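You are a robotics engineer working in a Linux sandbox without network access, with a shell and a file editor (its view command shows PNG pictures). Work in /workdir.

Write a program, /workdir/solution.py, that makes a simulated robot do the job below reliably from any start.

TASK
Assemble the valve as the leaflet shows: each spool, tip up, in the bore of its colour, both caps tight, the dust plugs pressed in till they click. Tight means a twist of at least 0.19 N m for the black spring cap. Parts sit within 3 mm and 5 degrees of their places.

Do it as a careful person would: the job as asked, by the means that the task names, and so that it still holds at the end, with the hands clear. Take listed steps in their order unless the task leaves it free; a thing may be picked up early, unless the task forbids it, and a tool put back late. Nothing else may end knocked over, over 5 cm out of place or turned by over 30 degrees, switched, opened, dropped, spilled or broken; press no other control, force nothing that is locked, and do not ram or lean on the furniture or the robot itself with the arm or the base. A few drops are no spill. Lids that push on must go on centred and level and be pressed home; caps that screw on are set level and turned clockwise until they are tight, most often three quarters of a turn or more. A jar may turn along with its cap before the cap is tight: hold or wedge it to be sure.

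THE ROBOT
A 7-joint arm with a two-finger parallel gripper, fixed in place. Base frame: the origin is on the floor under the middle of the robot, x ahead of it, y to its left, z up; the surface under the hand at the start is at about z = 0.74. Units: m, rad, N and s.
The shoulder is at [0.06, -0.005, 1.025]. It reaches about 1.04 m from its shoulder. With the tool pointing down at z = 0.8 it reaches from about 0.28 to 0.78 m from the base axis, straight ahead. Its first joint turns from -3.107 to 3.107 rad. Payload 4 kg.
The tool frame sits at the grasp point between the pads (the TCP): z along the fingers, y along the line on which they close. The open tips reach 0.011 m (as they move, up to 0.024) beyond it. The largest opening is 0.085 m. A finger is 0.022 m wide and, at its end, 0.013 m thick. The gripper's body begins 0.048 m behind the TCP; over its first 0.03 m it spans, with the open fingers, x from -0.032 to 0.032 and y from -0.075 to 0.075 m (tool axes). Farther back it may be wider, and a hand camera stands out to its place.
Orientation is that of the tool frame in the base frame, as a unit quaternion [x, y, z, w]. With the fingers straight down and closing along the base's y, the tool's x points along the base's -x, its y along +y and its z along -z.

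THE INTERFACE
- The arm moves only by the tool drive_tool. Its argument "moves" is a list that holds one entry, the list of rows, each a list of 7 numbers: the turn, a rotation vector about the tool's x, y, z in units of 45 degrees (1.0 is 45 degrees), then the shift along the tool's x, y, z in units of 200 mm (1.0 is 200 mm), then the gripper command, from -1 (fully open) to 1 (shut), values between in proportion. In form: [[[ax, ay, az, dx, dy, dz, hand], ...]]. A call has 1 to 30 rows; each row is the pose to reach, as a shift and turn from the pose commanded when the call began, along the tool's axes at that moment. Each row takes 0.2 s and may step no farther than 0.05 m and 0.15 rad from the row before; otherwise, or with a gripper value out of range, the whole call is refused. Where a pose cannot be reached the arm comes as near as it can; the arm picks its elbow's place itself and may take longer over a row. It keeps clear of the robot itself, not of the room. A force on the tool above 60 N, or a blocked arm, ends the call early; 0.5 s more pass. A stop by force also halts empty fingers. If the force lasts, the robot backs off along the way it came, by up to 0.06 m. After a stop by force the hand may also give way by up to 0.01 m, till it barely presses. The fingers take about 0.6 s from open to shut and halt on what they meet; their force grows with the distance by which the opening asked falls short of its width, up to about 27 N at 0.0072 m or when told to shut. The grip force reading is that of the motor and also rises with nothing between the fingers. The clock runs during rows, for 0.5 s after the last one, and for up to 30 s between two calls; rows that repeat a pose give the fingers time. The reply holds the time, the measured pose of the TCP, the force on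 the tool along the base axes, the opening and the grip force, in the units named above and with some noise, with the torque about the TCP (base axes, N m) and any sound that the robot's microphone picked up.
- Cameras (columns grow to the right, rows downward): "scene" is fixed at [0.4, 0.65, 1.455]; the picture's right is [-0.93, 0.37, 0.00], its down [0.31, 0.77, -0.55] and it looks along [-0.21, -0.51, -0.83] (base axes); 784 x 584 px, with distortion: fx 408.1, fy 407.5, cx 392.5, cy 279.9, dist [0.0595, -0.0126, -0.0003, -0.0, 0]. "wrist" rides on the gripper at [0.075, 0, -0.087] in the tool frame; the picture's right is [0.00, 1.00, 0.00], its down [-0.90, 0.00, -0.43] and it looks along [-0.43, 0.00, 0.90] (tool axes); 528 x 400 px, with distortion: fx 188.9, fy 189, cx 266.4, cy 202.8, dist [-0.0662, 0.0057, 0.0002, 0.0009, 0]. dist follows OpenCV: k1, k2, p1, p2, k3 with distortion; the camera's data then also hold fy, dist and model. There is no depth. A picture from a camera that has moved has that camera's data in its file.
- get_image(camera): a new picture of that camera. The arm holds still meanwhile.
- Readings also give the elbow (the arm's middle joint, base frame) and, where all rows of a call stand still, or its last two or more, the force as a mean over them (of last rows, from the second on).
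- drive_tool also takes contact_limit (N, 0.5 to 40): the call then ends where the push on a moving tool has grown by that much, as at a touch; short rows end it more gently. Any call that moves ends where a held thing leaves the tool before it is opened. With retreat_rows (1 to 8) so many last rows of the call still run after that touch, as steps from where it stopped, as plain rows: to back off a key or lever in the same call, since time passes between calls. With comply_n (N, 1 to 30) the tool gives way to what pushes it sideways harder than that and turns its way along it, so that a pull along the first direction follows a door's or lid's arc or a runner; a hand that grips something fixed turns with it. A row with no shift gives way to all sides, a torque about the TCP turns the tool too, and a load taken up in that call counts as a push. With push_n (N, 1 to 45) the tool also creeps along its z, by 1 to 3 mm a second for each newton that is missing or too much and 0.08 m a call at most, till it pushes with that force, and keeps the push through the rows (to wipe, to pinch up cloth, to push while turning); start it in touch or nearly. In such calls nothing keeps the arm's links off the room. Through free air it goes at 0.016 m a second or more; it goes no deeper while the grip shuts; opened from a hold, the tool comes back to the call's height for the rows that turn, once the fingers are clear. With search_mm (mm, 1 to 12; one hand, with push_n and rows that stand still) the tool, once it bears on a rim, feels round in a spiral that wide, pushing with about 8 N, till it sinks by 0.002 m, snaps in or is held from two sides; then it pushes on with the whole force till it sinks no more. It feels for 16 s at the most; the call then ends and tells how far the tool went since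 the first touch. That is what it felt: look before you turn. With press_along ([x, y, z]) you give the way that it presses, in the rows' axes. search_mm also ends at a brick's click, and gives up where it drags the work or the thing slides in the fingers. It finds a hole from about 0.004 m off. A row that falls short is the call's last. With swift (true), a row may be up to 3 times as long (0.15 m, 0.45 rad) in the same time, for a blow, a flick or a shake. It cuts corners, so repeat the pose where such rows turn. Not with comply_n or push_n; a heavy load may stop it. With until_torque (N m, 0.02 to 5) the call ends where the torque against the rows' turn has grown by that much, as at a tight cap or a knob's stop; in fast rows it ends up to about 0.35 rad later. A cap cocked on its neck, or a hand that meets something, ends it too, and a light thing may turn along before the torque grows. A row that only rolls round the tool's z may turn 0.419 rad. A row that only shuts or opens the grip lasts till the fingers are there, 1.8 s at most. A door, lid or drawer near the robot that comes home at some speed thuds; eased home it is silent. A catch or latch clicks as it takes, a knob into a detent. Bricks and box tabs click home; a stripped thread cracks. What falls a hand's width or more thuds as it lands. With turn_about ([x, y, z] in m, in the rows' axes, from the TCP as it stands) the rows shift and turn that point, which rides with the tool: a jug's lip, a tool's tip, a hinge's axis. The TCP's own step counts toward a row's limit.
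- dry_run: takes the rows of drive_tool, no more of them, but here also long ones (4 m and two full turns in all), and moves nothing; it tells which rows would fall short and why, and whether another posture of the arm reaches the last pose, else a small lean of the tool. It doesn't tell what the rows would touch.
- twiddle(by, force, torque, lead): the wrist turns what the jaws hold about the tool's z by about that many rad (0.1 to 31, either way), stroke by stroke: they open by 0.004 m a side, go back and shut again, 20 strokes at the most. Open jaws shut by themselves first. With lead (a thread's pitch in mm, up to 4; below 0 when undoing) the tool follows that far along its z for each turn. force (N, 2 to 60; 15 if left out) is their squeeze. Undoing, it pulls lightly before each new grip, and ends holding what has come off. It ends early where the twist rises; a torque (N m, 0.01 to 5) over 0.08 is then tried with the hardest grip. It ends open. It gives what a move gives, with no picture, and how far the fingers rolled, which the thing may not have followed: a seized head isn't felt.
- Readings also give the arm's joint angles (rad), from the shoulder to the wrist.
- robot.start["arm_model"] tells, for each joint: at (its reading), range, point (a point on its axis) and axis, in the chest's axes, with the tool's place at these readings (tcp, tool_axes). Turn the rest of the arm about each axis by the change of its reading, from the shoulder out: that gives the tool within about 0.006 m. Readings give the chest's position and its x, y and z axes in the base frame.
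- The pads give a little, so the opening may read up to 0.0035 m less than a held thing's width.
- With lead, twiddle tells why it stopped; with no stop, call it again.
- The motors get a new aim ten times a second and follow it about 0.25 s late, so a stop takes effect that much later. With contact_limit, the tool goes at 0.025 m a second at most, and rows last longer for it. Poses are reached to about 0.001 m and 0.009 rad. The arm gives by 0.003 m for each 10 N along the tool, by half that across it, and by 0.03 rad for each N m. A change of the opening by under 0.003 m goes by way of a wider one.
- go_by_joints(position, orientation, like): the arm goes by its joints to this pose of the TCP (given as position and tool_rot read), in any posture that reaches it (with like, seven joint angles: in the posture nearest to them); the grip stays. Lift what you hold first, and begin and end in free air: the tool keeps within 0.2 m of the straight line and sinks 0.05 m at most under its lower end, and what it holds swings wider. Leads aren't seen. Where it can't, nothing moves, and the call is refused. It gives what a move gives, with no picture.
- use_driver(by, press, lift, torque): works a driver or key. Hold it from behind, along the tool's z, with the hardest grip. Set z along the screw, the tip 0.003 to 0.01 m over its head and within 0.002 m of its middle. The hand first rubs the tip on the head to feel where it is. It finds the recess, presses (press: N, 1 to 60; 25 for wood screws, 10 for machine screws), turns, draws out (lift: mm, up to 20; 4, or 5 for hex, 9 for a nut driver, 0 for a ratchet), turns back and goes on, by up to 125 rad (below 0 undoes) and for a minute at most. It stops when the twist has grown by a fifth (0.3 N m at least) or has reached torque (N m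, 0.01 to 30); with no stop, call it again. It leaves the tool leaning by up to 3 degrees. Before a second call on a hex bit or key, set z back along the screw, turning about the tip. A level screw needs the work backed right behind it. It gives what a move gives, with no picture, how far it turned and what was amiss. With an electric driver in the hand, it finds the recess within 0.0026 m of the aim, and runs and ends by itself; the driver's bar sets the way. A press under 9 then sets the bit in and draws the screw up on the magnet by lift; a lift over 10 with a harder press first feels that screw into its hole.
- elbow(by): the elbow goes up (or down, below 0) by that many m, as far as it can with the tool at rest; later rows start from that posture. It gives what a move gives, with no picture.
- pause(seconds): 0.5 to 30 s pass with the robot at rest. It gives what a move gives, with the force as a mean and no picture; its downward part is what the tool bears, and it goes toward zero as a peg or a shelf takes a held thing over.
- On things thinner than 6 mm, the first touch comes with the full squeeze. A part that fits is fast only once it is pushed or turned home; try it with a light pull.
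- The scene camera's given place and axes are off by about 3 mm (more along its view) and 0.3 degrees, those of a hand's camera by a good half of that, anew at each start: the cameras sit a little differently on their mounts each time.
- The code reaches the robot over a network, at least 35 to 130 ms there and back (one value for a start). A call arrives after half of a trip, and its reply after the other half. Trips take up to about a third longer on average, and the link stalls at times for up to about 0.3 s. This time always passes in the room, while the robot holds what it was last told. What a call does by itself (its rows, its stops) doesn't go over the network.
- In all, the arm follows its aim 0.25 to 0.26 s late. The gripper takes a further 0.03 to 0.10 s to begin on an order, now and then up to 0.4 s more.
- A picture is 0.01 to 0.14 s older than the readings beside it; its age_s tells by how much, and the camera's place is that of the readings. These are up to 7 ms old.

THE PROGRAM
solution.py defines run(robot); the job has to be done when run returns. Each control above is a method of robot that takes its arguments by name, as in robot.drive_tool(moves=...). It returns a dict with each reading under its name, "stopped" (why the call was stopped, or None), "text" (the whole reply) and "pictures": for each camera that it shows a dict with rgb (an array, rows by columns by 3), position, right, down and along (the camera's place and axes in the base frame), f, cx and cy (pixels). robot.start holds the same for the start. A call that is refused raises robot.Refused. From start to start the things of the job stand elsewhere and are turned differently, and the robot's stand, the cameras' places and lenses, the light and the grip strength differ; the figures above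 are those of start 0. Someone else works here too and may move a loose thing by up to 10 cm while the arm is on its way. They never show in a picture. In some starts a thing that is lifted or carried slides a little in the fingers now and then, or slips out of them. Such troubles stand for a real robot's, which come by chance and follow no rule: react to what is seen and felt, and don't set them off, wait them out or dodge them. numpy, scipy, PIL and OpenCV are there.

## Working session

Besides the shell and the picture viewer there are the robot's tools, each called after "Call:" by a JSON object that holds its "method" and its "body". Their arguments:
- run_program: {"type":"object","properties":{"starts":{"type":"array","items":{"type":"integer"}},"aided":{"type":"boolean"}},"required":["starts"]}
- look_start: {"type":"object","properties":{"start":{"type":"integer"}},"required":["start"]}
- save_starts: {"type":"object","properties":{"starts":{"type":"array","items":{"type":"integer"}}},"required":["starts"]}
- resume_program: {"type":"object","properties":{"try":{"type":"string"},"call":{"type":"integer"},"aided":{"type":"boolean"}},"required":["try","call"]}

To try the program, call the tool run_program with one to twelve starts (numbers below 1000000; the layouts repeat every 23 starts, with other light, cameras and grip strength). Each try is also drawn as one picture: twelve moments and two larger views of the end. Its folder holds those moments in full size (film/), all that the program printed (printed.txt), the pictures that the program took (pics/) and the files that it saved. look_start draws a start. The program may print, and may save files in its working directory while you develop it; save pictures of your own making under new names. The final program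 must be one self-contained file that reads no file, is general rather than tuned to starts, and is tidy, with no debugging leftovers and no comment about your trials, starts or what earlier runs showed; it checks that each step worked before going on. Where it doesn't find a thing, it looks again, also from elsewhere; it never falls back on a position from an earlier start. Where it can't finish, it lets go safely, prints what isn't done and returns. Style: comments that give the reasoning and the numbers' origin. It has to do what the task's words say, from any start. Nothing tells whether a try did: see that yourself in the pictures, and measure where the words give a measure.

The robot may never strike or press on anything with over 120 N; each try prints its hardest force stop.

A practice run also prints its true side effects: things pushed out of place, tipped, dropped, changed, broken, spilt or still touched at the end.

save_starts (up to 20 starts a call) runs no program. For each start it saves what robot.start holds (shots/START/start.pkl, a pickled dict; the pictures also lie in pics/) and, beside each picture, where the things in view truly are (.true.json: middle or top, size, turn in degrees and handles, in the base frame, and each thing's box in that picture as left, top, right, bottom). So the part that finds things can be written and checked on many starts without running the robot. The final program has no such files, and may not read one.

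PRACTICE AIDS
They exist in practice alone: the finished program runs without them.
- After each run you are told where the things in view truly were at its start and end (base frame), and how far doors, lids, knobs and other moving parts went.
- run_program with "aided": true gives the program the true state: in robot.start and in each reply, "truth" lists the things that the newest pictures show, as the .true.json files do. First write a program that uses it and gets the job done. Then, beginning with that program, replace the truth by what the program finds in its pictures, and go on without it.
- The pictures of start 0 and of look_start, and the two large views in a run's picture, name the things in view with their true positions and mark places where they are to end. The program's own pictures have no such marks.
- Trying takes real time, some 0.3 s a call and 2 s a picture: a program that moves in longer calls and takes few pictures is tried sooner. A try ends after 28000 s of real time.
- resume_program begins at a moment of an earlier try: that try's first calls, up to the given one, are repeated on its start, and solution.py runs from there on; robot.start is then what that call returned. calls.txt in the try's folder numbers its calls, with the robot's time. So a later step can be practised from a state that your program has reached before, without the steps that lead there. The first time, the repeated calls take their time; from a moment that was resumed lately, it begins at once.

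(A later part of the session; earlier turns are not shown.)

```bash
cd /workdir && cat src/10_head.py src/20_view.py src/30_fit.py
```

```text
"""Assemble the twin spool valve: spools, wiper rings, springs, spring caps, dust plugs.

The hand camera does nearly all the measuring.  It is first calibrated on the valve's painted
rings; every part is then found by fitting its outline, gripped, measured again in the fingers,
fed into its place by feel, and looked at once more before the next step begins.
Units are m, rad, N and s; places are in the base frame unless a name says otherwise.
"""
from collections import namedtuple
from contextlib import suppress
from functools import lru_cache
from itertools import product

import cv2
import numpy as np
from scipy.ndimage import map_coordinates
from scipy.spatial.transform import Rotation

UP = np.array([0.0, 0.0, 1.0])
TABLE_Z = 0.74                      # from the robot's description

# The valve, measured with the hand camera and by touch.  Its frame has the origin on the table
# midway between the bores, u from the blue bore to the yellow one, and v away from the ports.
VALVE_TOP = TABLE_Z + 0.085
BOSS_TOP = TABLE_Z + 0.095          # the threaded necks round the bores
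BORES = {"blue": (-0.040, 0.0), "yellow": (0.040, 0.0)}
PORTS = [(-0.048, -0.0582), (0.0, -0.0582), (0.048, -0.0582)]
PORT_RADIUS = 0.0066
PAINT_RADII = (0.0224, 0.0275)      # the coloured ring painted round each bore
PAINT_TOP = VALVE_TOP + 0.00045
PAINT_CONTRAST = 0.06               # the least by which both rings stand out, as spot_valve scores it

# The arm, from its description and its arm_model.
SHOULDER = np.array([0.06, -0.005, 1.025])
UPPER_ARM, FOREARM, WRIST_BEHIND_TCP = 0.421, 0.314, 0.3095
WRIST_REACH = 0.731                 # the elbow stays bent by 12 degrees
WRIST_NEAREST = 0.25                # the elbow folds no farther
# With the elbow up, the last joint is in the middle of its +-175 degrees when the hand camera
# looks back at the robot.  Headings keep 40 degrees away from either end.
SWING_MIDDLE, SWING_LIMIT = -np.pi, np.radians(135)
FULL_OPENING = 0.085
CLEAR_HEIGHT = 0.897                # 1 cm over a cap that rests on its thread, the tallest thing here
CLEAR_TCP = CLEAR_HEIGHT + 0.025    # the tips reach that far beyond the TCP

Box = namedtuple("Box", "centre axes half round", defaults=[False])     # round: a cylinder along z


def unit(vector):
    return vector / np.linalg.norm(vector, axis=-1, keepdims=True)


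def turn(rotation_vector):
    return Rotation.from_rotvec(rotation_vector).as_matrix()


def turn_between(axes_from, axes_to):
    """The rotation vector, in the first axes, that leads to the second."""
    return Rotation.from_matrix(axes_from.T @ axes_to).as_rotvec()


def wrap(angle):
    return (angle + np.pi) % (2 * np.pi) - np.pi


def at_height(point, z):
    return np.array([point[0], point[1], z])


def apart(a, b):
    """Distance between two places as seen from above."""
    return float(np.hypot(a[0] - b[0], a[1] - b[1]))


def tool_axes(heading, lean=0.0):
    """Fingers down, the camera looking toward `heading`, the tips leaning that way by `lean`.

    The line on which the fingers close stays level, so the pads lie flat on an upright part.
    """
    return turn(heading * UP) @ turn([0, -lean, 0]) @ np.diag([-1.0, 1.0, -1.0])


def heading_and_lean(axes):
    heading = np.arctan2(-axes[0, 1], axes[1, 1])
    return heading, np.arctan2(axes[:2, 2] @ [np.cos(heading), np.sin(heading)], -axes[2, 2])


def bearing(point):
    """Direction of a place as seen from the shoulder."""
    return np.arctan2(point[1] - SHOULDER[1], point[0] - SHOULDER[0])


def swing(point, heading):
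    """How far a heading turns the last joint from its middle when the tool is at `point`."""
    return wrap(heading - bearing(point) - SWING_MIDDLE)


def wrist_at(point, axes):
    """Where the arm's wrist is, from the shoulder, with the tool in a pose."""
    return point - WRIST_BEHIND_TCP * axes[:, 2] - SHOULDER


def within_reach(point, axes):
    """`point`, drawn level toward the shoulder as far as the arm's length demands."""
    wrist = wrist_at(point, axes)
    excess = np.hypot(*wrist[:2]) - np.sqrt(WRIST_REACH ** 2 - wrist[2] ** 2)
    return point - max(excess, 0.0) * unit(at_height(wrist, 0.0))


def tip_reach(opening):
    """How far the tips reach beyond the TCP: they swing on 57 mm links, from 11 to 24 mm."""
    return np.sqrt(0.0568 ** 2 - (opening / 2 - 0.0054) ** 2) - 0.0326


def span_box(low, high, origin=np.zeros(3), axes=np.eye(3)):
    """The box between two corners that are given in the frame (origin, axes)."""
    low, high = np.array(low, float), np.array(high, float)
    return Box(origin + axes @ (low + high) / 2, axes, np.abs(high - low) / 2)


def hand_boxes(opening, origin=np.zeros(3), axes=np.eye(3)):
    """The hand's bulk, pads first: from its description and from scene pictures of the hand."""
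    gap, tip = opening / 2, tip_reach(opening)
    spans = []
    for (x, inner, outer, back, front) in (
            (0.011, gap, gap + 0.013, tip - 0.040, tip),                 # pads
            (0.014, gap, gap + 0.031, tip - 0.060, tip - 0.040),         # knuckles
            (0.020, gap, gap + 0.012, -0.060, tip - 0.042),              # inner links
            (0.016, 0.030, 0.064 + 0.3 * gap, -0.096, -0.033)):          # outer links
        spans += [((-x, side * inner, back), (x, side * outer, front)) for side in (1, -1)]
    spans += [((-0.020, -0.042, -0.100), (0.020, 0.042, -0.048)),        # body, bevelled
              ((-0.032, -0.042, -0.100), (0.032, 0.042, -0.057)),
              ((-0.038, -0.038, -0.140), (0.038, 0.038, -0.100)),        # flange
              ((-0.044, -0.044, -0.340), (0.044, 0.044, -0.140)),        # wrist
              ((-0.056, -0.018, -0.123), (-0.030, 0.018, -0.085)),       # cable box
              ((0.036, -0.015, -0.128), (0.101, 0.015, -0.084)),         # hand camera
              ((0.030, -0.046, -0.170), (0.082, 0.046, -0.137))]         # sensor head
    return [span_box(low, high, origin, axes) for low, high in spans]


def box_distance(box, points):
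    """Signed distance of points from a box."""
    local = (points - box.centre) @ box.axes
    excess = np.abs(local) - box.half
    if box.round:
        excess[..., 1] = np.hypot(local[..., 0], local[..., 1]) - box.half[0]
        excess = excess[..., 1:]
    return np.linalg.norm(np.maximum(excess, 0), axis=-1) + np.minimum(excess.max(axis=-1), 0)


def crosses(boxes, origin, rays, length=np.inf, margin=0.0):
    """Which rays meet any of the boxes within `length` times their own extent."""
    hit = np.zeros(len(rays), bool)
    for box in boxes:
        start, way = (origin - box.centre) @ box.axes, box.axes.T @ rays.T + 1e-12
        one, other = ((side * (box.half + margin) - start)[:, None] / way for side in (-1, 1))
        enter, leave = np.minimum(one, other).max(axis=0), np.maximum(one, other).min(axis=0)
        hit |= (enter < leave) & (leave > 0) & (enter < length)
    return hit


# ---------------------------------------------------------------------------- pictures

# Hue (degrees), its tolerance, and the least saturation, once the table counts as white.
# Blue needs more saturation than the valve's blue-grey paint has (0.3).
HUES = {"red": (-6, 16, 0.28), "orange": (22, 12, 0.28), "yellow": (50, 15, 0.28),
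        "green": (143, 38, 0.17), "blue": (226, 22, 0.42)}


def ramp(value, middle, width):
    return np.clip(0.5 + (value - middle) / width, 0, 1)


def sample(image, pixels, outside=0.0):
    """The image's values at pixels (column, row) of any array shape."""
    places = [pixels[..., 1], pixels[..., 0]]
    return map_coordinates(image, places, order=1, cval=outside, output=np.float32)


class View:
    """One picture with its camera, and the hand as it stood in it."""

    def __init__(self, picture, mount=np.zeros(6)):
        self.given = (np.array(picture["position"], float),
                      np.array([picture[name] for name in ("right", "down", "along")], float).T)
        self.lens = np.array([[picture["f"], 0, picture["cx"]],
                              [0, picture.get("fy", picture["f"]), picture["cy"]], [0, 0, 1]])
        self.lens[:2, 2] -= 0.5     # the camera's data count from a pixel's corner, arrays from its middle
        self.dist = np.array(picture.get("dist", np.zeros(5)), float)
        self.remount(mount)
        self.tcp, self.tool, self.hand = None, None, []
        self.reading = None         # the tool's pose as the arm read it
        # The table fills most of the brighter half, so dividing by it removes cast and exposure.
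        rgb = np.asarray(picture["rgb"], np.float32)
        level = rgb.sum(axis=2)
        self.rgb = rgb / np.median(rgb[level >= np.percentile(level, 55)], axis=0)
        self.hsv = cv2.cvtColor(cv2.GaussianBlur(self.rgb, (0, 0), 0.5), cv2.COLOR_RGB2HSV)
        self.tints = {}

    def hold(self, tcp, tool, opening):
        """Note the tool's pose in this picture, and the hand's boxes but for the camera's own."""
        self.tcp, self.tool = tcp, tool
        self.hand = [box for box in hand_boxes(opening, tcp, tool) if box_distance(box, self.origin) > 0.01]

    def remount(self, mount):
        """Correct the camera's given place and axes by a shift and a turn in its own frame."""
        origin, axes = self.given
        self.origin, self.axes = origin + axes @ mount[:3], axes @ turn(mount[3:])

    def project(self, points):
        x, y, depth = np.moveaxis((points - self.origin) @ self.axes, -1, 0)
        x, y = x / np.maximum(depth, 1e-4), y / np.maximum(depth, 1e-4)
        k1, k2, p1, p2, k3 = self.dist
        r2 = x * x + y * y
        # The lens model folds back far outside the picture; it is held at the corners' value.
        held = np.minimum(r2, 4.0)
        gain = 1 + held * (k1 + held * (k2 + held * k3))
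        flat = np.stack([x * gain + 2 * p1 * x * y + p2 * (held + 2 * x * x),
                         y * gain + 2 * p2 * x * y + p1 * (held + 2 * y * y)], axis=-1)
        flat = np.where(r2[..., None] < 9.0, flat, 9.0)
        return flat * np.diag(self.lens)[:2] + self.lens[:2, 2]

    def frames(self, points, border=3):
        """Which points fall into the picture, `border` px from its edges."""
        pixels = self.project(points)
        return np.all((pixels > border) & (pixels < np.array(self.rgb.shape[1::-1]) - 1 - border), axis=-1)

    def shows(self, points, blockers=(), colour=None):
        """Which points are in sight.  Black can't be told in front of a blocker's shade either."""
        clear = self.frames(points)
        rays, length = points[clear] - self.origin, np.inf if colour == "black" else 1.0
        clear[clear] = ~(crosses(self.hand, self.origin, rays, 1.0, 0.001)
                         | crosses(blockers, self.origin, rays, length, 0.001))
        return clear

    def tint(self, colour):
        """How surely each pixel has the colour, from 0 to 1, in light and in shade alike."""
        if colour not in self.tints:
            hue, saturation, value = cv2.split(self.hsv)
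            saturation = saturation * value / (value + 0.02)        # grain colours the darkest spots
            if colour == "black":
                # Black plastic has 0.25 of the table's brightness.  In a sheen it has up to 0.6,
                # like a shadow, but is then faintly blue, though less so than the valve.
                sheen = ramp(-value, -0.64, 0.1) * ramp(-np.abs(saturation - 0.16), -0.09, 0.04) \
                    * (np.abs(hue - 240) < 50)
                sure = np.maximum(ramp(-value, -0.4, 0.2) * ramp(-saturation, -0.45, 0.1), sheen)
            else:
                middle, tolerance, least = HUES[colour]
                off = np.abs((hue - middle + 180) % 360 - 180)
                sure = ramp(-off, -tolerance, 5) * ramp(saturation, least, 0.14)
            self.tints[colour] = sure.astype(np.float32)
        return self.tints[colour]

    def edges(self, pixels, normals, colour, window):
        """Distance along each normal to the edge of something of that colour, or nan.

        The colour only chooses among the edges.  Their place is the peak of the plain
        gradient, which blur and shade don't move.  With no colour the strongest one is taken.
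        """
        steps = np.arange(-window - 3, window + 3.1, 0.5)
        line = pixels[:, None] + steps[:, None] * normals[:, None]
        profile = np.stack([sample(self.rgb[..., c], line) for c in range(3)], axis=-1)
        slope = np.linalg.norm(profile[:, 6:-4] - profile[:, 4:-6], axis=-1)
        before, here, after = slope[:, :-2], slope[:, 1:-1], slope[:, 2:]
        score = np.where((here >= before) & (here > after) & (here > 0.025), np.sqrt(here), 0)
        if colour:
            tint = sample(self.tint(colour), line)
            within = np.maximum(tint[:, 2:-10], tint[:, 4:-8])          # 2 and 1 px inside
            beyond = (tint[:, 9:-3] + tint[:, 12:]) / 2                 # 1.5 and 3 px outside
            if colour == "black":       # the valve's paint in shade passes for black, but is twice as bright
                level = profile.max(axis=-1) + 0.02
                beyond = beyond * ramp(-level[:, 9:-3] / level[:, 2:-10], -1.6, 0.4)
            score = score * np.where(within - beyond > 0.3, within - beyond, 0)
        rows, best = np.arange(len(pixels)), score.argmax(axis=1)
        a, b, c = before[rows, best], here[rows, best], after[rows, best]
        offsets = steps[6:-6][best] + 0.25 * (a - c) / np.minimum(a - 2 * b + c, -1e-6)
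        return np.where(score[rows, best] > 0, offsets, np.nan)


# ---------------------------------------------------------------------------- outlines

CIRCLE = np.array([[np.cos(a), np.sin(a), 0] for a in np.linspace(0, 2 * np.pi, 48, endpoint=False)])
EDGE_NOISE = 0.6                    # px; three times an edge's scatter, as neighbours err alike


def turned(*profile):
    """Points on the circles of a profile, given as (height, radius) in mm."""
    return np.concatenate([CIRCLE * radius + UP * height for height, radius in profile]) / 1000


class Kind:
    """A sort of thing: its colour, its size in mm, and convex pieces that make up its outline."""

    def __init__(self, name, colour, size, pieces=None, hole=(), tilts=(90,)):
        self.name, self.colour, self.hole = name, colour, hole
        self.tilts = np.radians(tilts)      # from upright, at which it may lie; the usual one first
        self.half = np.array(size) / 2000
        self.radius, self.height = self.half[0], 2 * self.half[2]
        self.round = pieces is not None
        corners = np.array(np.meshgrid(np.linspace(-1, 1, 9), [-1, 1], [0, 2])).reshape(3, -1).T
        self.pieces = pieces or [corners * self.half]
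        self.coloured = np.concatenate(self.pieces)[:, 2].mean()        # the height of its colour's middle
        self.hull = np.concatenate([*self.pieces, self.pieces[0] * [1, 1, 0]])


# Profiles are measured from close pictures, from the foot up.  A spool counts as its coloured tip.
# A lying plug rests on its flange and its head or stem; a spool's foot may be propped on a holder.
SPOOLS = {colour: Kind(f"{colour} spool", colour, (22, 22, 100), [turned((91.2, 11), (99.5, 11))], tilts=(90, 125))
          for colour in BORES}
SPOOL_LANDS = Kind("spool body", None, (22, 22, 100),
                   [turned((low, 11), (high, 11)) for low, high in ((0, 12), (30, 46), (54, 91))])
RING = Kind("wiper ring", "orange", (31, 31, 9),
            [turned((0.3, 14.8), (1, 15.6), (8, 15.6), (8.7, 14.8))],
            hole=(turned((1, 11.2)), turned((8, 11.2))))
SPRING = Kind("spring", "green", (29, 29, 30),
              [turned((0.8, 13.3), (1.8, 14.3), (28.2, 14.3), (29.2, 13.3))])
CAP = Kind("spring cap", "black", (44, 44, 55), [turned((0, 21.7), (52.5, 21.7), (55, 19.2))])
PLUG = Kind("dust plug", "red", (21, 21, 25),
            [turned((0.7, 6), (8.5, 6)), turned((8.5, 10.5), (10.7, 10.5)), turned((10.7, 8), (24.7, 8))],
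            tilts=(99, 61))
PALLET = Kind("pallet", "black", (150, 70, 35))
RACK = Kind("rack", "black", (150, 50, 18))


class Part:
    """A thing at a place: the middle of its foot, and axes whose z runs from foot to top."""

    def __init__(self, kind, foot, axes=np.eye(3)):
        self.kind, self.foot, self.axes = kind, np.array(foot, float), axes
        self.axis = axes[:, 2]
        self.middle = self.at(kind.height / 2)
        self.match = 0.0            # share of the outline in sight that lay on edges of its colour
        self.seen = 0.0             # how much outline was in sight, in whole outlines

    def at(self, height):
        return self.foot + height * self.axis

    def upright(self):
        return self.axis[2] > 0.9

    def lying(self):
        return abs(self.axis[2]) <= 0.9

    def aslant(self):
        """Whether it doesn't stand plumb on its foot, within 3 degrees."""
        return self.axis[2] < np.cos(0.05)

    def bottom(self):
        """The height of its lowest point."""
        return self.foot[2] + np.min(self.kind.hull @ self.axes[2])

    def box(self):
        return Box(self.middle, self.axes, self.kind.half, self.kind.round)

    def raised(self, lift):
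        return Part(self.kind, self.foot + lift * UP, self.axes)

    def resting_on(self, z):
        return self.raised(z - self.bottom())

    def flipped(self):
        other = Part(self.kind, self.at(self.kind.height), self.axes * [1, -1, -1])
        other.match, other.seen = self.match, self.seen
        return other

    def carried(self, origin, axes):
        """The part, known in the frame (origin, axes), in the frame in which these are given."""
        return Part(self.kind, origin + axes @ self.foot, axes @ self.axes)

    def relative_to(self, origin, axes):
        return self.carried(-axes.T @ origin, axes.T)


def contour(view, points):
    """The outline of the points' hull: places on it, their pixels, and outward normals."""
    pixels = view.project(points)
    corners = cv2.convexHull(pixels.astype(np.float32), returnPoints=False)[:, 0]
    loop = np.append(corners, corners[0])
    along = np.append(0, np.cumsum(np.linalg.norm(np.diff(pixels[loop], axis=0), axis=1)))
    marks = np.linspace(0, along[-1], int(np.clip(along[-1] / 1.5, 16, 120)), endpoint=False)
    places = np.stack([np.interp(marks, along, column) for column in points[loop].T], axis=1)
    pixels = view.project(places)
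    tangents = np.roll(pixels, -1, axis=0) - np.roll(pixels, 1, axis=0) + 1e-9
    normals = unit(tangents[:, ::-1] * [1, -1])
    outward = np.sign(np.sum(normals * (pixels - pixels.mean(axis=0))))
    return places, pixels, normals * outward


def depth_in(outline, pixels):
    """How many px each pixel lies inside a contour."""
    _, border, normals = outline
    return np.min(np.sum(border * normals, axis=1) - pixels @ normals.T, axis=1)


def silhouette(view, part):
    """Places on a part's outline in a view and their normals, which point away from the part."""
    pieces, openings = ([contour(view, part.foot + points @ part.axes.T) for points in shapes]
                        for shapes in (part.kind.pieces, part.kind.hole))
    places, normals, covers = [], [], list(pieces)
    if part.kind.colour in BORES and part.axis @ (view.origin - part.at(part.kind.coloured)) < 0:
        covers.append(contour(view, part.foot + SPOOL_LANDS.hull @ part.axes.T))       # seen from its foot
    for piece in pieces:
        free = np.all([depth_in(other, piece[1]) < 0.1 for other in covers], axis=0)
        places.append(piece[0][free])
        normals.append(piece[2][free])
    # One looks through a hole where its upper and its lower opening overlap.
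    for opening, other in zip(openings, openings[::-1]):
        free = depth_in(other, opening[1]) > 0
        places.append(opening[0][free])
        normals.append(-opening[2][free])
    return np.concatenate(places), np.concatenate(normals)


def adjust(misfit, values, spread):
    """One robust least-squares step on values whose prior is 0 +- spread.

    `misfit` gives px; edges that are far off (other things' edges) lose their weight.
    """
    start = misfit(values)
    slopes = np.stack([(misfit(values + 1e-5 * step) - start) / 1e-5
                       for step in np.eye(len(values))], axis=1)
    change = np.zeros(len(values))
    for tolerance in (4, 2, 1, 0.7, 0.5, 0.5, 0.5):
        weights = 1 / (1 + ((start + slopes @ change) / tolerance) ** 2) / EDGE_NOISE ** 2
        weighted = slopes.T * weights
        change = -np.linalg.solve(weighted @ slopes + np.diag(spread ** -2.0),
                                  weighted @ start + values / spread ** 2)
    return values + change


def fit_part(views, guess, spread, blockers=(), frame=np.eye(3), pivot=None, windows=(5, 3, 2)):
    """Lay a part's outline on the edges in the views.

    `spread` tells how far the guess may be off: three shifts along the axes of `frame` and three
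    turns about them through `pivot`.  The outline may also swell by a fraction of a pixel.
    """
    pivot = guess.middle if pivot is None else pivot
    spread = np.append(np.maximum(spread, 1e-6), 0.3)
    values = np.zeros(7)

    def posed(values):
        spin = turn(frame @ values[3:6])
        return guess.carried(pivot - spin @ pivot + frame @ values[:3], spin)

    def misfit(values):
        part = posed(values)
        return values[6] + np.concatenate([
            np.sum((view.project(part.foot + local @ part.axes.T) - edges) * normals, axis=1)
            for view, local, normals, edges in found])

    views = [view for view in views if view.frames(guess.at(0.9 * guess.kind.height), -20)]
    for window in windows:
        part, found, seen, count = posed(values), [], 0.0, 0
        for view in views:
            places, normals = silhouette(view, part)
            clear = view.shows(places, blockers, part.kind.colour)
            seen, count = seen + clear.mean(), count + clear.sum()
            pixels = view.project(places)
            edges = pixels + view.edges(pixels, normals, part.kind.colour, window)[:, None] * normals
            good = clear & np.isfinite(edges[:, 0])
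            found.append((view, (places[good] - part.foot) @ part.axes, normals[good], edges[good]))
        if sum(len(entry[1]) for entry in found) < 6:
            part.seen = seen
            return part
        values = adjust(misfit, values, spread)
    part = posed(values)
    part.match, part.seen = np.sum(np.abs(misfit(values)) < 0.8) / count, seen
    return part


def fit_lying_spool(views, guess, spread, blockers, frame, **options):
    """The tip tells where a lying spool is; the faint edges of its bright body, which way it points."""
    reach = guess.kind.coloured
    tip = fit_part(views, guess, spread, blockers, frame, guess.at(reach), **options)
    if tip.match < 0.3:
        return tip
    body = max((fit_part(views, Part(SPOOL_LANDS, tip.at(reach) - reach * axes[:, 2], axes),
                         [0.0003, 0.0003, 0, 0, spread[4], 0.05], blockers, frame, tip.at(reach), windows=(3, 2))
                for axes in (turn(yaw * UP) @ tip.axes for yaw in (0, -0.07, 0.07, -0.14, 0.14))),
               key=lambda fit: fit.match)
    spool = Part(guess.kind, body.foot, body.axes)
    spool.match, spool.seen = (tip.match + body.match) / 2, tip.seen
    return spool


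def right_way_round(views, cap, blockers):
    """A cap's outline is alike from both ends, but its mouth is dark inside a lighter rim."""
    votes = 0.0
    for view, (end, sense) in product(views, ((cap.foot, -1), (cap.at(CAP.height), 1))):
        circles = np.array([end + radius * CIRCLE @ cap.axes.T for radius in (0.008, 0.016)])
        clear = view.shows(circles[0], blockers) & view.shows(circles[1], blockers)
        if sense * cap.axis @ unit(view.origin - end) > 0.3 and clear.mean() >= 0.5:
            # A mouth has under 0.09 of the table's brightness, and its rim 1.4 times as much or
            # more.  A top in shade is as dark, but even within a tenth.
            inside, rim = np.median(sample(view.hsv[..., 2], view.project(circles[:, clear])), axis=1)
            mouth = min(ramp(-inside, -0.105, 0.03), ramp(rim / max(inside, 0.001), 1.25, 0.2))
            votes += sense * (1 - 2 * mouth)
    return cap if votes > -0.3 else cap.flipped()
```

```bash
cd /workdir && cat src/40_valve.py src/45_bench.py
```

```text
# ---------------------------------------------------------------------------- the valve

class Valve:
    """Where the valve stands.  `side` is 1 if the ports lie right of the line blue to yellow."""

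    def __init__(self, middle, yaw, side=1):
        self.middle, self.yaw, self.side = at_height(middle, 0.0), yaw, side
        self.axes = turn(yaw * UP) * [1, side, 1]

    def place(self, u, v, z):
        return self.middle + np.stack(np.broadcast_arrays(u, v, z), axis=-1) @ self.axes.T

    def local(self, points):
        return (points - self.middle) @ self.axes

    def boxes(self):
        """The body and its two feet with their bolts."""
        return [span_box(low, high, self.middle, self.axes) for low, high in (
            ((-0.075, -0.079, TABLE_Z), (0.075, 0.031, VALVE_TOP)),
            ((-0.099, -0.062, TABLE_Z), (0.099, 0.015, TABLE_Z + 0.014)))]


def peaks(score, least, spacing):
    """Indices of the local maxima over `least`, the best first."""
    top = (score == cv2.dilate(score, np.ones((spacing, spacing)))) & (score > least)
    return [tuple(index) for index in np.argwhere(top)[np.argsort(-score[top])]]


def spot_valve(view):
    """(score, valve) for the best pair of a blue and a yellow ring at the valve's height."""
    grid = np.stack(np.broadcast_arrays(*np.ogrid[-0.3:1.0:0.002, -0.9:0.9:0.002], VALVE_TOP), axis=-1)
    red, green, blue = cv2.split(view.rgb)
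    yellowness = ((red + green) / 2 - blue) / (view.rgb.mean(axis=2) + 0.15)
    radius = np.hypot(*np.mgrid[-18:19, -18:19]) * 0.002
    paint = np.abs(radius - np.mean(PAINT_RADII)) < 0.0022
    beside = np.abs(np.abs(radius - 0.0255) - 0.0065) < 0.002
    score = cv2.filter2D(sample(yellowness, view.project(grid)), -1,
                         paint / paint.sum() - beside / beside.sum())
    best = (0.0, None)
    for first in peaks(-score, 0.03, 9)[:15]:
        for second in peaks(score, 0.03, 9)[:15]:
            span, both = grid[second] - grid[first], min(-score[first], score[second])
            if abs(np.linalg.norm(span) - 0.080) < 0.006 and both > best[0]:
                best = (both, Valve(grid[first] + span / 2, np.arctan2(span[1], span[0])))
    return best


def fit_valve(views, guess, mount, spread, covers=(), windows=(5, 3, 2, 2)):
    """Fit the valve's place and the hand camera's mount together to the rings and ports.

    `spread` is the doubt in the mount's six values and in the valve's x, y and yaw; views from
    several places and headings tell the two apart.  `covers` are parts that may hide marks.
    Returns the valve, the mount and the share of the marks in sight that lay on edges.
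    """
    marks = [((*BORES[colour], PAINT_TOP), radius, colour, outward)
             for colour in BORES for radius, outward in zip(PAINT_RADII, (-1, 1))]
    marks += [((*port, VALVE_TOP), PORT_RADIUS, None, 1) for port in PORTS]
    bulks = [guess.place(*bore, VALVE_TOP) + turned((0, 19), (10, 17)) for bore in BORES.values()]
    bulks += [part.at(np.array([[[0]], [[part.kind.height]]])) + part.kind.radius * CIRCLE @ part.axes.T
              for part in covers]
    values = np.zeros(9)

    def posed(values):
        for view in views:
            view.remount(mount + values[:6])
        return Valve(guess.middle + [*values[6:8], 0], guess.yaw + values[8], guess.side)

    def misfit(values):
        valve = posed(values)
        return np.concatenate([np.sum((view.project(valve.place(*local.T)) - edges) * normals, axis=1)
                               for view, local, normals, edges in found])

    for window in windows:
        valve, found, count = posed(values), [], 0
        for view in views:
            hidden = [contour(view, bulk.reshape(-1, 3)) for bulk in bulks]
            for centre, radius, colour, outward in marks:
                places, pixels, normals = contour(view, valve.place(*centre) + radius * CIRCLE)
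                clear = view.shows(places) & np.all([depth_in(h, pixels) < -1 for h in hidden], axis=0)
                offsets = view.edges(pixels, outward * normals, colour, window)
                good = clear & np.isfinite(offsets) & (colour is not None or window < 3)
                count += clear.sum()
                found.append((view, valve.local(places[good]), normals[good],
                              (pixels + outward * offsets[:, None] * normals)[good]))
        values = adjust(misfit, values, np.maximum(spread, 1e-6))
    match = np.sum(np.abs(misfit(values)) < 0.8) / max(count, 1)
    return posed(values), mount + values[:6], match


# ---------------------------------------------------------------------------- the bench

CELL = 0.003                        # of the plan on which things are searched for
STOCK = {SPOOLS["blue"]: 1, SPOOLS["yellow"]: 1, PALLET: 1, RACK: 1, RING: 2, SPRING: 2, PLUG: 3, CAP: 2}
PALLET_HOLES = np.array([[-0.035, 0, 0.013], [0.035, 0, 0.013]])        # their floors, in its frame
LEAFLET = (0.420, 0.193, 0.265)     # its width, and how far back and up its top edge lies

# For each kind, the height of its foot when it meets what it goes into or over and when it is
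# home, and the push that it takes: a spool rubs in its bore with up to 7 N, a plug snaps at 5 N.
Seat = namedtuple("Seat", "rim home push")
SEATS = {**{kind: Seat(BOSS_TOP, 0.761, 15) for kind in SPOOLS.values()},
         RING: Seat(0.861, BOSS_TOP, 5), SPRING: Seat(0.861, 0.844, 5),
         CAP: Seat(0.874, 0.831, 5), PLUG: Seat(VALVE_TOP, 0.8165, 12)}


def stencil(reach, yaw=0.0):
    """Coordinates of a square patch of the plan, in a frame turned by `yaw`."""
    u, v = np.mgrid[-int(reach / CELL):int(reach / CELL) + 1, -int(reach / CELL):int(reach / CELL) + 1] * CELL
    return u * np.cos(yaw) + v * np.sin(yaw), v * np.cos(yaw) - u * np.sin(yaw)


def mean_over(plan, patch):
    return cv2.filter2D(plan, -1, patch / patch.sum(), borderType=cv2.BORDER_CONSTANT)


def mosaic(views, images, points, blockers, colour=None):
    """The mean of the images at each point over the views that show it, and where any does."""
    values = np.array([sample(image, view.project(points)) for view, image in zip(views, images)])
    clear, lit = np.zeros(values.shape, bool), values.any(axis=0)
    clear[:, lit] = [view.shows(points[lit], blockers, colour) for view in views]
    return np.sum(values * clear, axis=0) / clear.sum(axis=0).clip(1), clear.any(axis=0)


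class Bench:
    """What stands where on the table, as far as the pictures have shown."""

    def __init__(self, valve):
        self.valve = valve
        self.grid = valve.place(*np.ogrid[-0.6:0.6:CELL, -0.3:0.4:CELL], 0.0)
        self.leaflet = []           # its box, if it stands near enough to be seen
        self.inland = None          # how far the plan shows nothing but table round each place
        self.table = None           # the part of the plan that the table covers
        self.loose = []
        self.fitted = []
        self.gone = []              # parts that weren't there when looked at from close by

    def fixtures(self):
        return self.valve.boxes() + self.leaflet

    def obstacles(self, *but):
        necks = [Box(self.valve.place(*bore, VALVE_TOP), np.eye(3),
                     np.array([0.017, 0.017, BOSS_TOP - VALVE_TOP]), True) for bore in BORES.values()]
        return self.fixtures() + necks + [part.box() for part in self.loose + self.fitted
                                          if part not in but]

    def ground(self, points, within=0.0):
        """Height of the highest level surface under each point, or `within` a distance of it."""
        height = np.full(points.shape[:-1], TABLE_Z)
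        for box in self.valve.boxes() + [part.box() for part in self.loose if not part.kind.round]:
            over = np.all(np.abs((points - box.centre) @ box.axes)[..., :2] < box.half[:2] + within, axis=-1)
            height[over] = np.maximum(height[over], box.centre[2] + box.half[2])
        return height

    def clear_height(self, start, end):
        """How high a thing must be to pass over everything between two places."""
        if crosses(self.leaflet, at_height(start, CLEAR_HEIGHT), at_height(end - start, 0.0)[None], 1.0, 0.05)[0]:
            return TABLE_Z + LEAFLET[2] + 0.03
        return max([CLEAR_HEIGHT] + [part.middle[2] + part.kind.half[2] + 0.01
                                     for part in self.loose if not part.lying()])

    def missing(self, kind):
        return STOCK[kind] - sum(part.kind is kind for part in self.loose + self.fitted)

    def free_spots(self):
        """Places with 4 cm of bare table round them, and how far each is from anything."""
        spots = self.grid[::7, ::7][self.inland[::7, ::7] > 0.04] + (TABLE_Z + 0.01) * UP
        clearances = np.min([box_distance(box, spots) for box in self.obstacles()], axis=0)
        return spots[clearances > 0.06], clearances[clearances > 0.06]

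    def chart(self, views):
        """Find the bare table and the leaflet's foot: paper and floor are bluer than the table."""
        points, blockers = self.grid + TABLE_Z * UP, self.valve.boxes()
        blueness, known = mosaic(views, [(view.rgb[..., 2] - view.rgb[..., 0]) / (view.hsv[..., 2] + 0.05)
                                         for view in views], points, blockers)
        blueness -= np.median(blueness[known])
        bare = known & (np.abs(blueness) < 0.05)
        self.inland = cv2.distanceTransform(bare.astype(np.uint8), cv2.DIST_L2, 5) * CELL
        table = cv2.fillConvexPoly(np.zeros(bare.shape, np.uint8),
                                   cv2.convexHull(cv2.findNonZero((self.inland > 0.02).astype(np.uint8))), 1)
        self.table = cv2.distanceTransform(1 - table, cv2.DIST_L2, 5) * CELL < 0.02
        paper, best = (ramp(blueness, 0.06, 0.06) * known).astype(np.float32), 0.15
        behind = self.valve.local(self.grid)[..., 1] > 0.04
        for yaw in np.radians(np.arange(-24, 25, 1.5)):
            u, v = stencil(0.215, yaw)
            strip = (np.abs(u) < LEAFLET[0] / 2) & (np.abs(v) < 0.010)
            score = behind * (mean_over(2 * paper - known, strip & (v > 0))
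                              - mean_over(paper, strip & (v < 0)))
            if score.max() > best:
                best, foot = score.max(), points[np.unravel_index(score.argmax(), score.shape)]
                slope = turn([-np.arctan2(*LEAFLET[1:]), 0, 0])
                self.leaflet = [span_box((-0.22, -0.005, 0), (0.22, 0.12, np.hypot(*LEAFLET[1:])),
                                         foot, self.valve.axes @ turn(yaw * UP) @ slope)]

    def candidates(self, views, kind):
        """Places where a patch of the kind's colour and size stands out, the best first."""
        spools = [part.foot for part in self.loose if part.kind.colour in BORES and part.upright()]
        if kind is PALLET and len(spools) == 2 and abs(apart(*spools) - 0.070) < 0.005:
            return [(np.mean(spools, axis=0), np.arctan2(*(spools[1] - spools[0])[1::-1]))]
        near = np.any([np.linalg.norm((self.grid - view.origin)[..., :2], axis=-1)
                       < 1.8 * (view.origin[2] - TABLE_Z) for view in views], axis=0) & self.table
        ground = self.ground(self.grid) if kind.round else np.full(near.shape, TABLE_Z)
        # Tall parts are sought by their tops, standing or lying: a cap's side mirrors the table.
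        levels = [ground + kind.height / 2]
        if kind is CAP:
            levels = [ground + CAP.height, ground + kind.radius]
        elif kind.colour in BORES:      # on the table or in the pallet; on something; lying; jutting out
            levels = [np.full(near.shape, TABLE_Z + 0.105), ground + kind.coloured, ground + kind.radius,
                      self.ground(self.grid, 0.045) + kind.radius]
        blockers = self.fixtures() + [part.box() for part in self.loose + self.fitted
                                      if kind.colour in (part.kind.colour, "black")]
        found = []
        for level in levels:
            points, plan = self.grid + level[..., None] * UP, np.zeros(near.shape, np.float32)
            plan[near] = mosaic(views, [view.tint(kind.colour) for view in views], points[near],
                                blockers, kind.colour)[0]
            for yaw in [0] if kind.round else np.radians(np.arange(0, 180, 6)):
                u, v = stencil(kind.radius + 0.025, yaw)
                out = np.hypot(u, v) - kind.radius if kind.round else \
                    np.maximum(np.abs(u) - kind.half[0], np.abs(v) - kind.half[1])
                score = mean_over(plan, out < -0.001) - mean_over(plan, (out > 0.005) & (out < 0.02))
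                found += [(score[index], points[index], self.valve.yaw + self.valve.side * yaw)
                          for index in peaks(score, 0.12, 7)[:8]]
        return [entry[1:] for entry in sorted(found, key=lambda entry: -entry[0])[:8]]

    def refit(self, views, part, shift=0.005, lift=0.0, **options):
        """Fit a thing near its given place.  With `lift` it may also rest higher or, lying, aslant."""
        stands = part.kind.round and abs(part.axis[2]) > 0.9
        frame = np.eye(3) if stands or not part.kind.round else \
            turn(np.arctan2(part.axis[1], part.axis[0]) * UP)
        tilt = 0.25 if lift and not stands else 0
        others = [other.box() for other in self.loose + self.fitted
                  if other.kind is not part.kind or apart(other.middle, part.middle) > part.kind.radius]
        if stands and part.foot[2] > TABLE_Z + 0.01:
            others = [box for box in others if box.round]
        fixtures = self.fixtures() if part.middle[2] < VALVE_TOP or part.kind.colour != "black" else []
        fit = fit_lying_spool if part.kind.colour in BORES and not stands else fit_part
        part = fit(views, part, [shift, shift, lift, 0, tilt, 0 if stands else 0.3],
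                   fixtures + others, frame, **options)
        return right_way_round(views, part, fixtures + others) if part.kind is CAP else part

    def postures(self, kind, place):
        """Ways in which a round part may rest so that its colour shows at a place."""
        ground, spool = float(self.ground(place)), kind.colour in BORES
        seats = [self.valve.place(*seat, SEATS[kind].home) for seat in (PORTS if kind is PLUG else BORES.values())]
        holes = [hole for pallet in self.loose if spool and place[2] > ground + 0.03 and pallet.kind is PALLET
                 for hole in pallet.foot + PALLET_HOLES @ pallet.axes.T]
        yield from (Part(kind, at_height(place, hole[2])) for hole in holes if apart(hole, place) < 0.015)
        if not spool or place[2] > ground + 0.06:
            yield Part(kind, at_height(place, ground))
        # A spool's foot can cock in its hole by up to 20 degrees.
        yield from (Part(kind, hole, turn(np.cross(UP, unit(place - hole)))).resting_on(hole[2] + 0.001)
                    for hole in holes if 0.01 < apart(hole, place) < 0.045)
        yield from (Part(kind, seat) for seat in seats if apart(seat, place) < 0.025)
        # Next to a bore, a spool's colour is the painted ring's.
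        if kind is RING or spool and min(apart(seat, place) for seat in seats) < 0.04:
            return
        if kind is PLUG:
            yield Part(kind, at_height(place, ground)).flipped()
        for tilt, azimuth in product(kind.tilts, range(0, 360 if spool or kind is PLUG else 180, 30)):
            axes = turn(np.radians(azimuth) * UP) @ turn([0, tilt, 0])
            part = Part(kind, place - axes[:, 2] * kind.coloured, axes)
            propped = spool and tilt != kind.tilts[0]
            part = part.resting_on(ground if propped else float(self.ground(part.middle)))
            if not spool or abs(part.at(kind.coloured)[2] - place[2]) < 0.012 and (
                    not propped or self.ground(part.at(0.02)) > ground):
                yield part

    def sticks_in_something(self, part):
        """Whether a part's axis runs into the leaflet or, lying, the valve or a holder, as none can."""
        spine = part.at(np.linspace(0, part.kind.height, 9)[:, None])
        solids = self.leaflet
        if part.lying():
            solids = self.fixtures() + [other.box() for other in self.loose if not other.kind.round]
        return any(box_distance(box, spine).min() < -0.004 for box in solids)

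    def identify(self, views, kind, place, yaw=0.0):
        """The pose that best explains the patch at a place; a rarer one must fit clearly better."""
        wide = (8, 5, 3, 2)
        if not kind.round:
            return self.refit(views, Part(kind, at_height(place, TABLE_Z), turn(yaw * UP)), 0.01, windows=wide)
        best = Part(kind, place)
        for guess in self.postures(kind, place):
            fits = [self.refit(views, guess, 0.01, windows=wide if guess.upright() else wide[1:])]
            if len(views) > 1 and (guess.upright() or fits[0].match > 0.3):
                # It may rest on something small or lean on an edge, which only several views can tell.
                propped = self.refit(views, guess if guess.upright() else fits[0], 0.01, 0.01, windows=wide)
                if abs(propped.axis[2] - guess.axis[2]) > 0.2:
                    propped = self.refit(views, propped, 0.005, 0.005)
                propped.match -= 0.05
                if propped.bottom() > TABLE_Z - 0.004 and (
                        propped.middle[2] > guess.middle[2] + 0.004 or abs(propped.axis[2] - guess.axis[2]) > 0.2):
                    fits.append(propped)
            for part in fits:
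                if part.seen > 0.4 and part.match > best.match + (0.08 if best.upright() else 0) \
                        and not self.sticks_in_something(part):
                    best = part
            if best.match > 0.93 and best.upright():
                break
        return best

    def examine(self, view, part):
        """A part that is about to be taken, as a close view shows it; None if it is gone."""
        now = self.refit([view], part, 0.004)
        # A fallen part has several postures that look much alike, so it is held to more.
        enough, better = (0.8, 0.1) if part.upright() else (0.92, 0.05)
        if now.match < enough:
            other = self.identify([view], part.kind, part.at(part.kind.coloured))
            now = other if other.match > now.match + better else now
        self.loose.remove(part)
        if now.match < 0.25 and now.seen > 0.3:
            self.gone.append(part)
            return None
        self.loose.append(now if now.match > 0.5 and now.seen > 0.3 else part)
        return self.loose[-1]

    def search(self, views):
        """Look in the views for whatever has no known place."""
        for kind in STOCK:
            if self.missing(kind) <= 0:
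                continue
            tried, found = [], []
            for place, yaw in self.candidates(views, kind):
                if all(apart(place, other) > 0.012 or abs(place[2] - other[2]) > 0.02 for other in tried):
                    part = self.identify(views, kind, place, yaw)
                    tried.append(place)
                    doubted = any(other.kind is kind and apart(other.middle, part.middle) < 0.01
                                  for other in self.gone)
                    if part.match > (0.7 if doubted else 0.5) and part.seen > 0.4:
                        found.append(part)
                        tried.append(part.at(kind.coloured))
                if sum(part.match > 0.75 and part.seen > 0.9 for part in found) >= self.missing(kind):
                    break
            for part in sorted(found, key=lambda part: -part.match * min(part.seen, 1)):
                if self.missing(kind) > 0 and all(
                        other.kind is not kind or apart(other.middle, part.middle) > kind.radius
                        for other in self.loose + self.fitted):
                    self.loose.append(part)

    def update(self, views, but=None):
        """Follow what the views show: keep what stands where it stood, and seek the rest."""
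        for part in [part for part in self.loose if part is not but]:
            now = self.refit(views, part, 0.003, windows=(4, 2))
            if now.seen > 0.5 and now.match < 0.35:
                self.loose.remove(part)
            elif now.seen > 0.3 and now.match > 0.5 and any(
                    apart(view.origin, part.middle) < 0.2 for view in views):
                self.loose[self.loose.index(part)] = now
        self.search(views)
```

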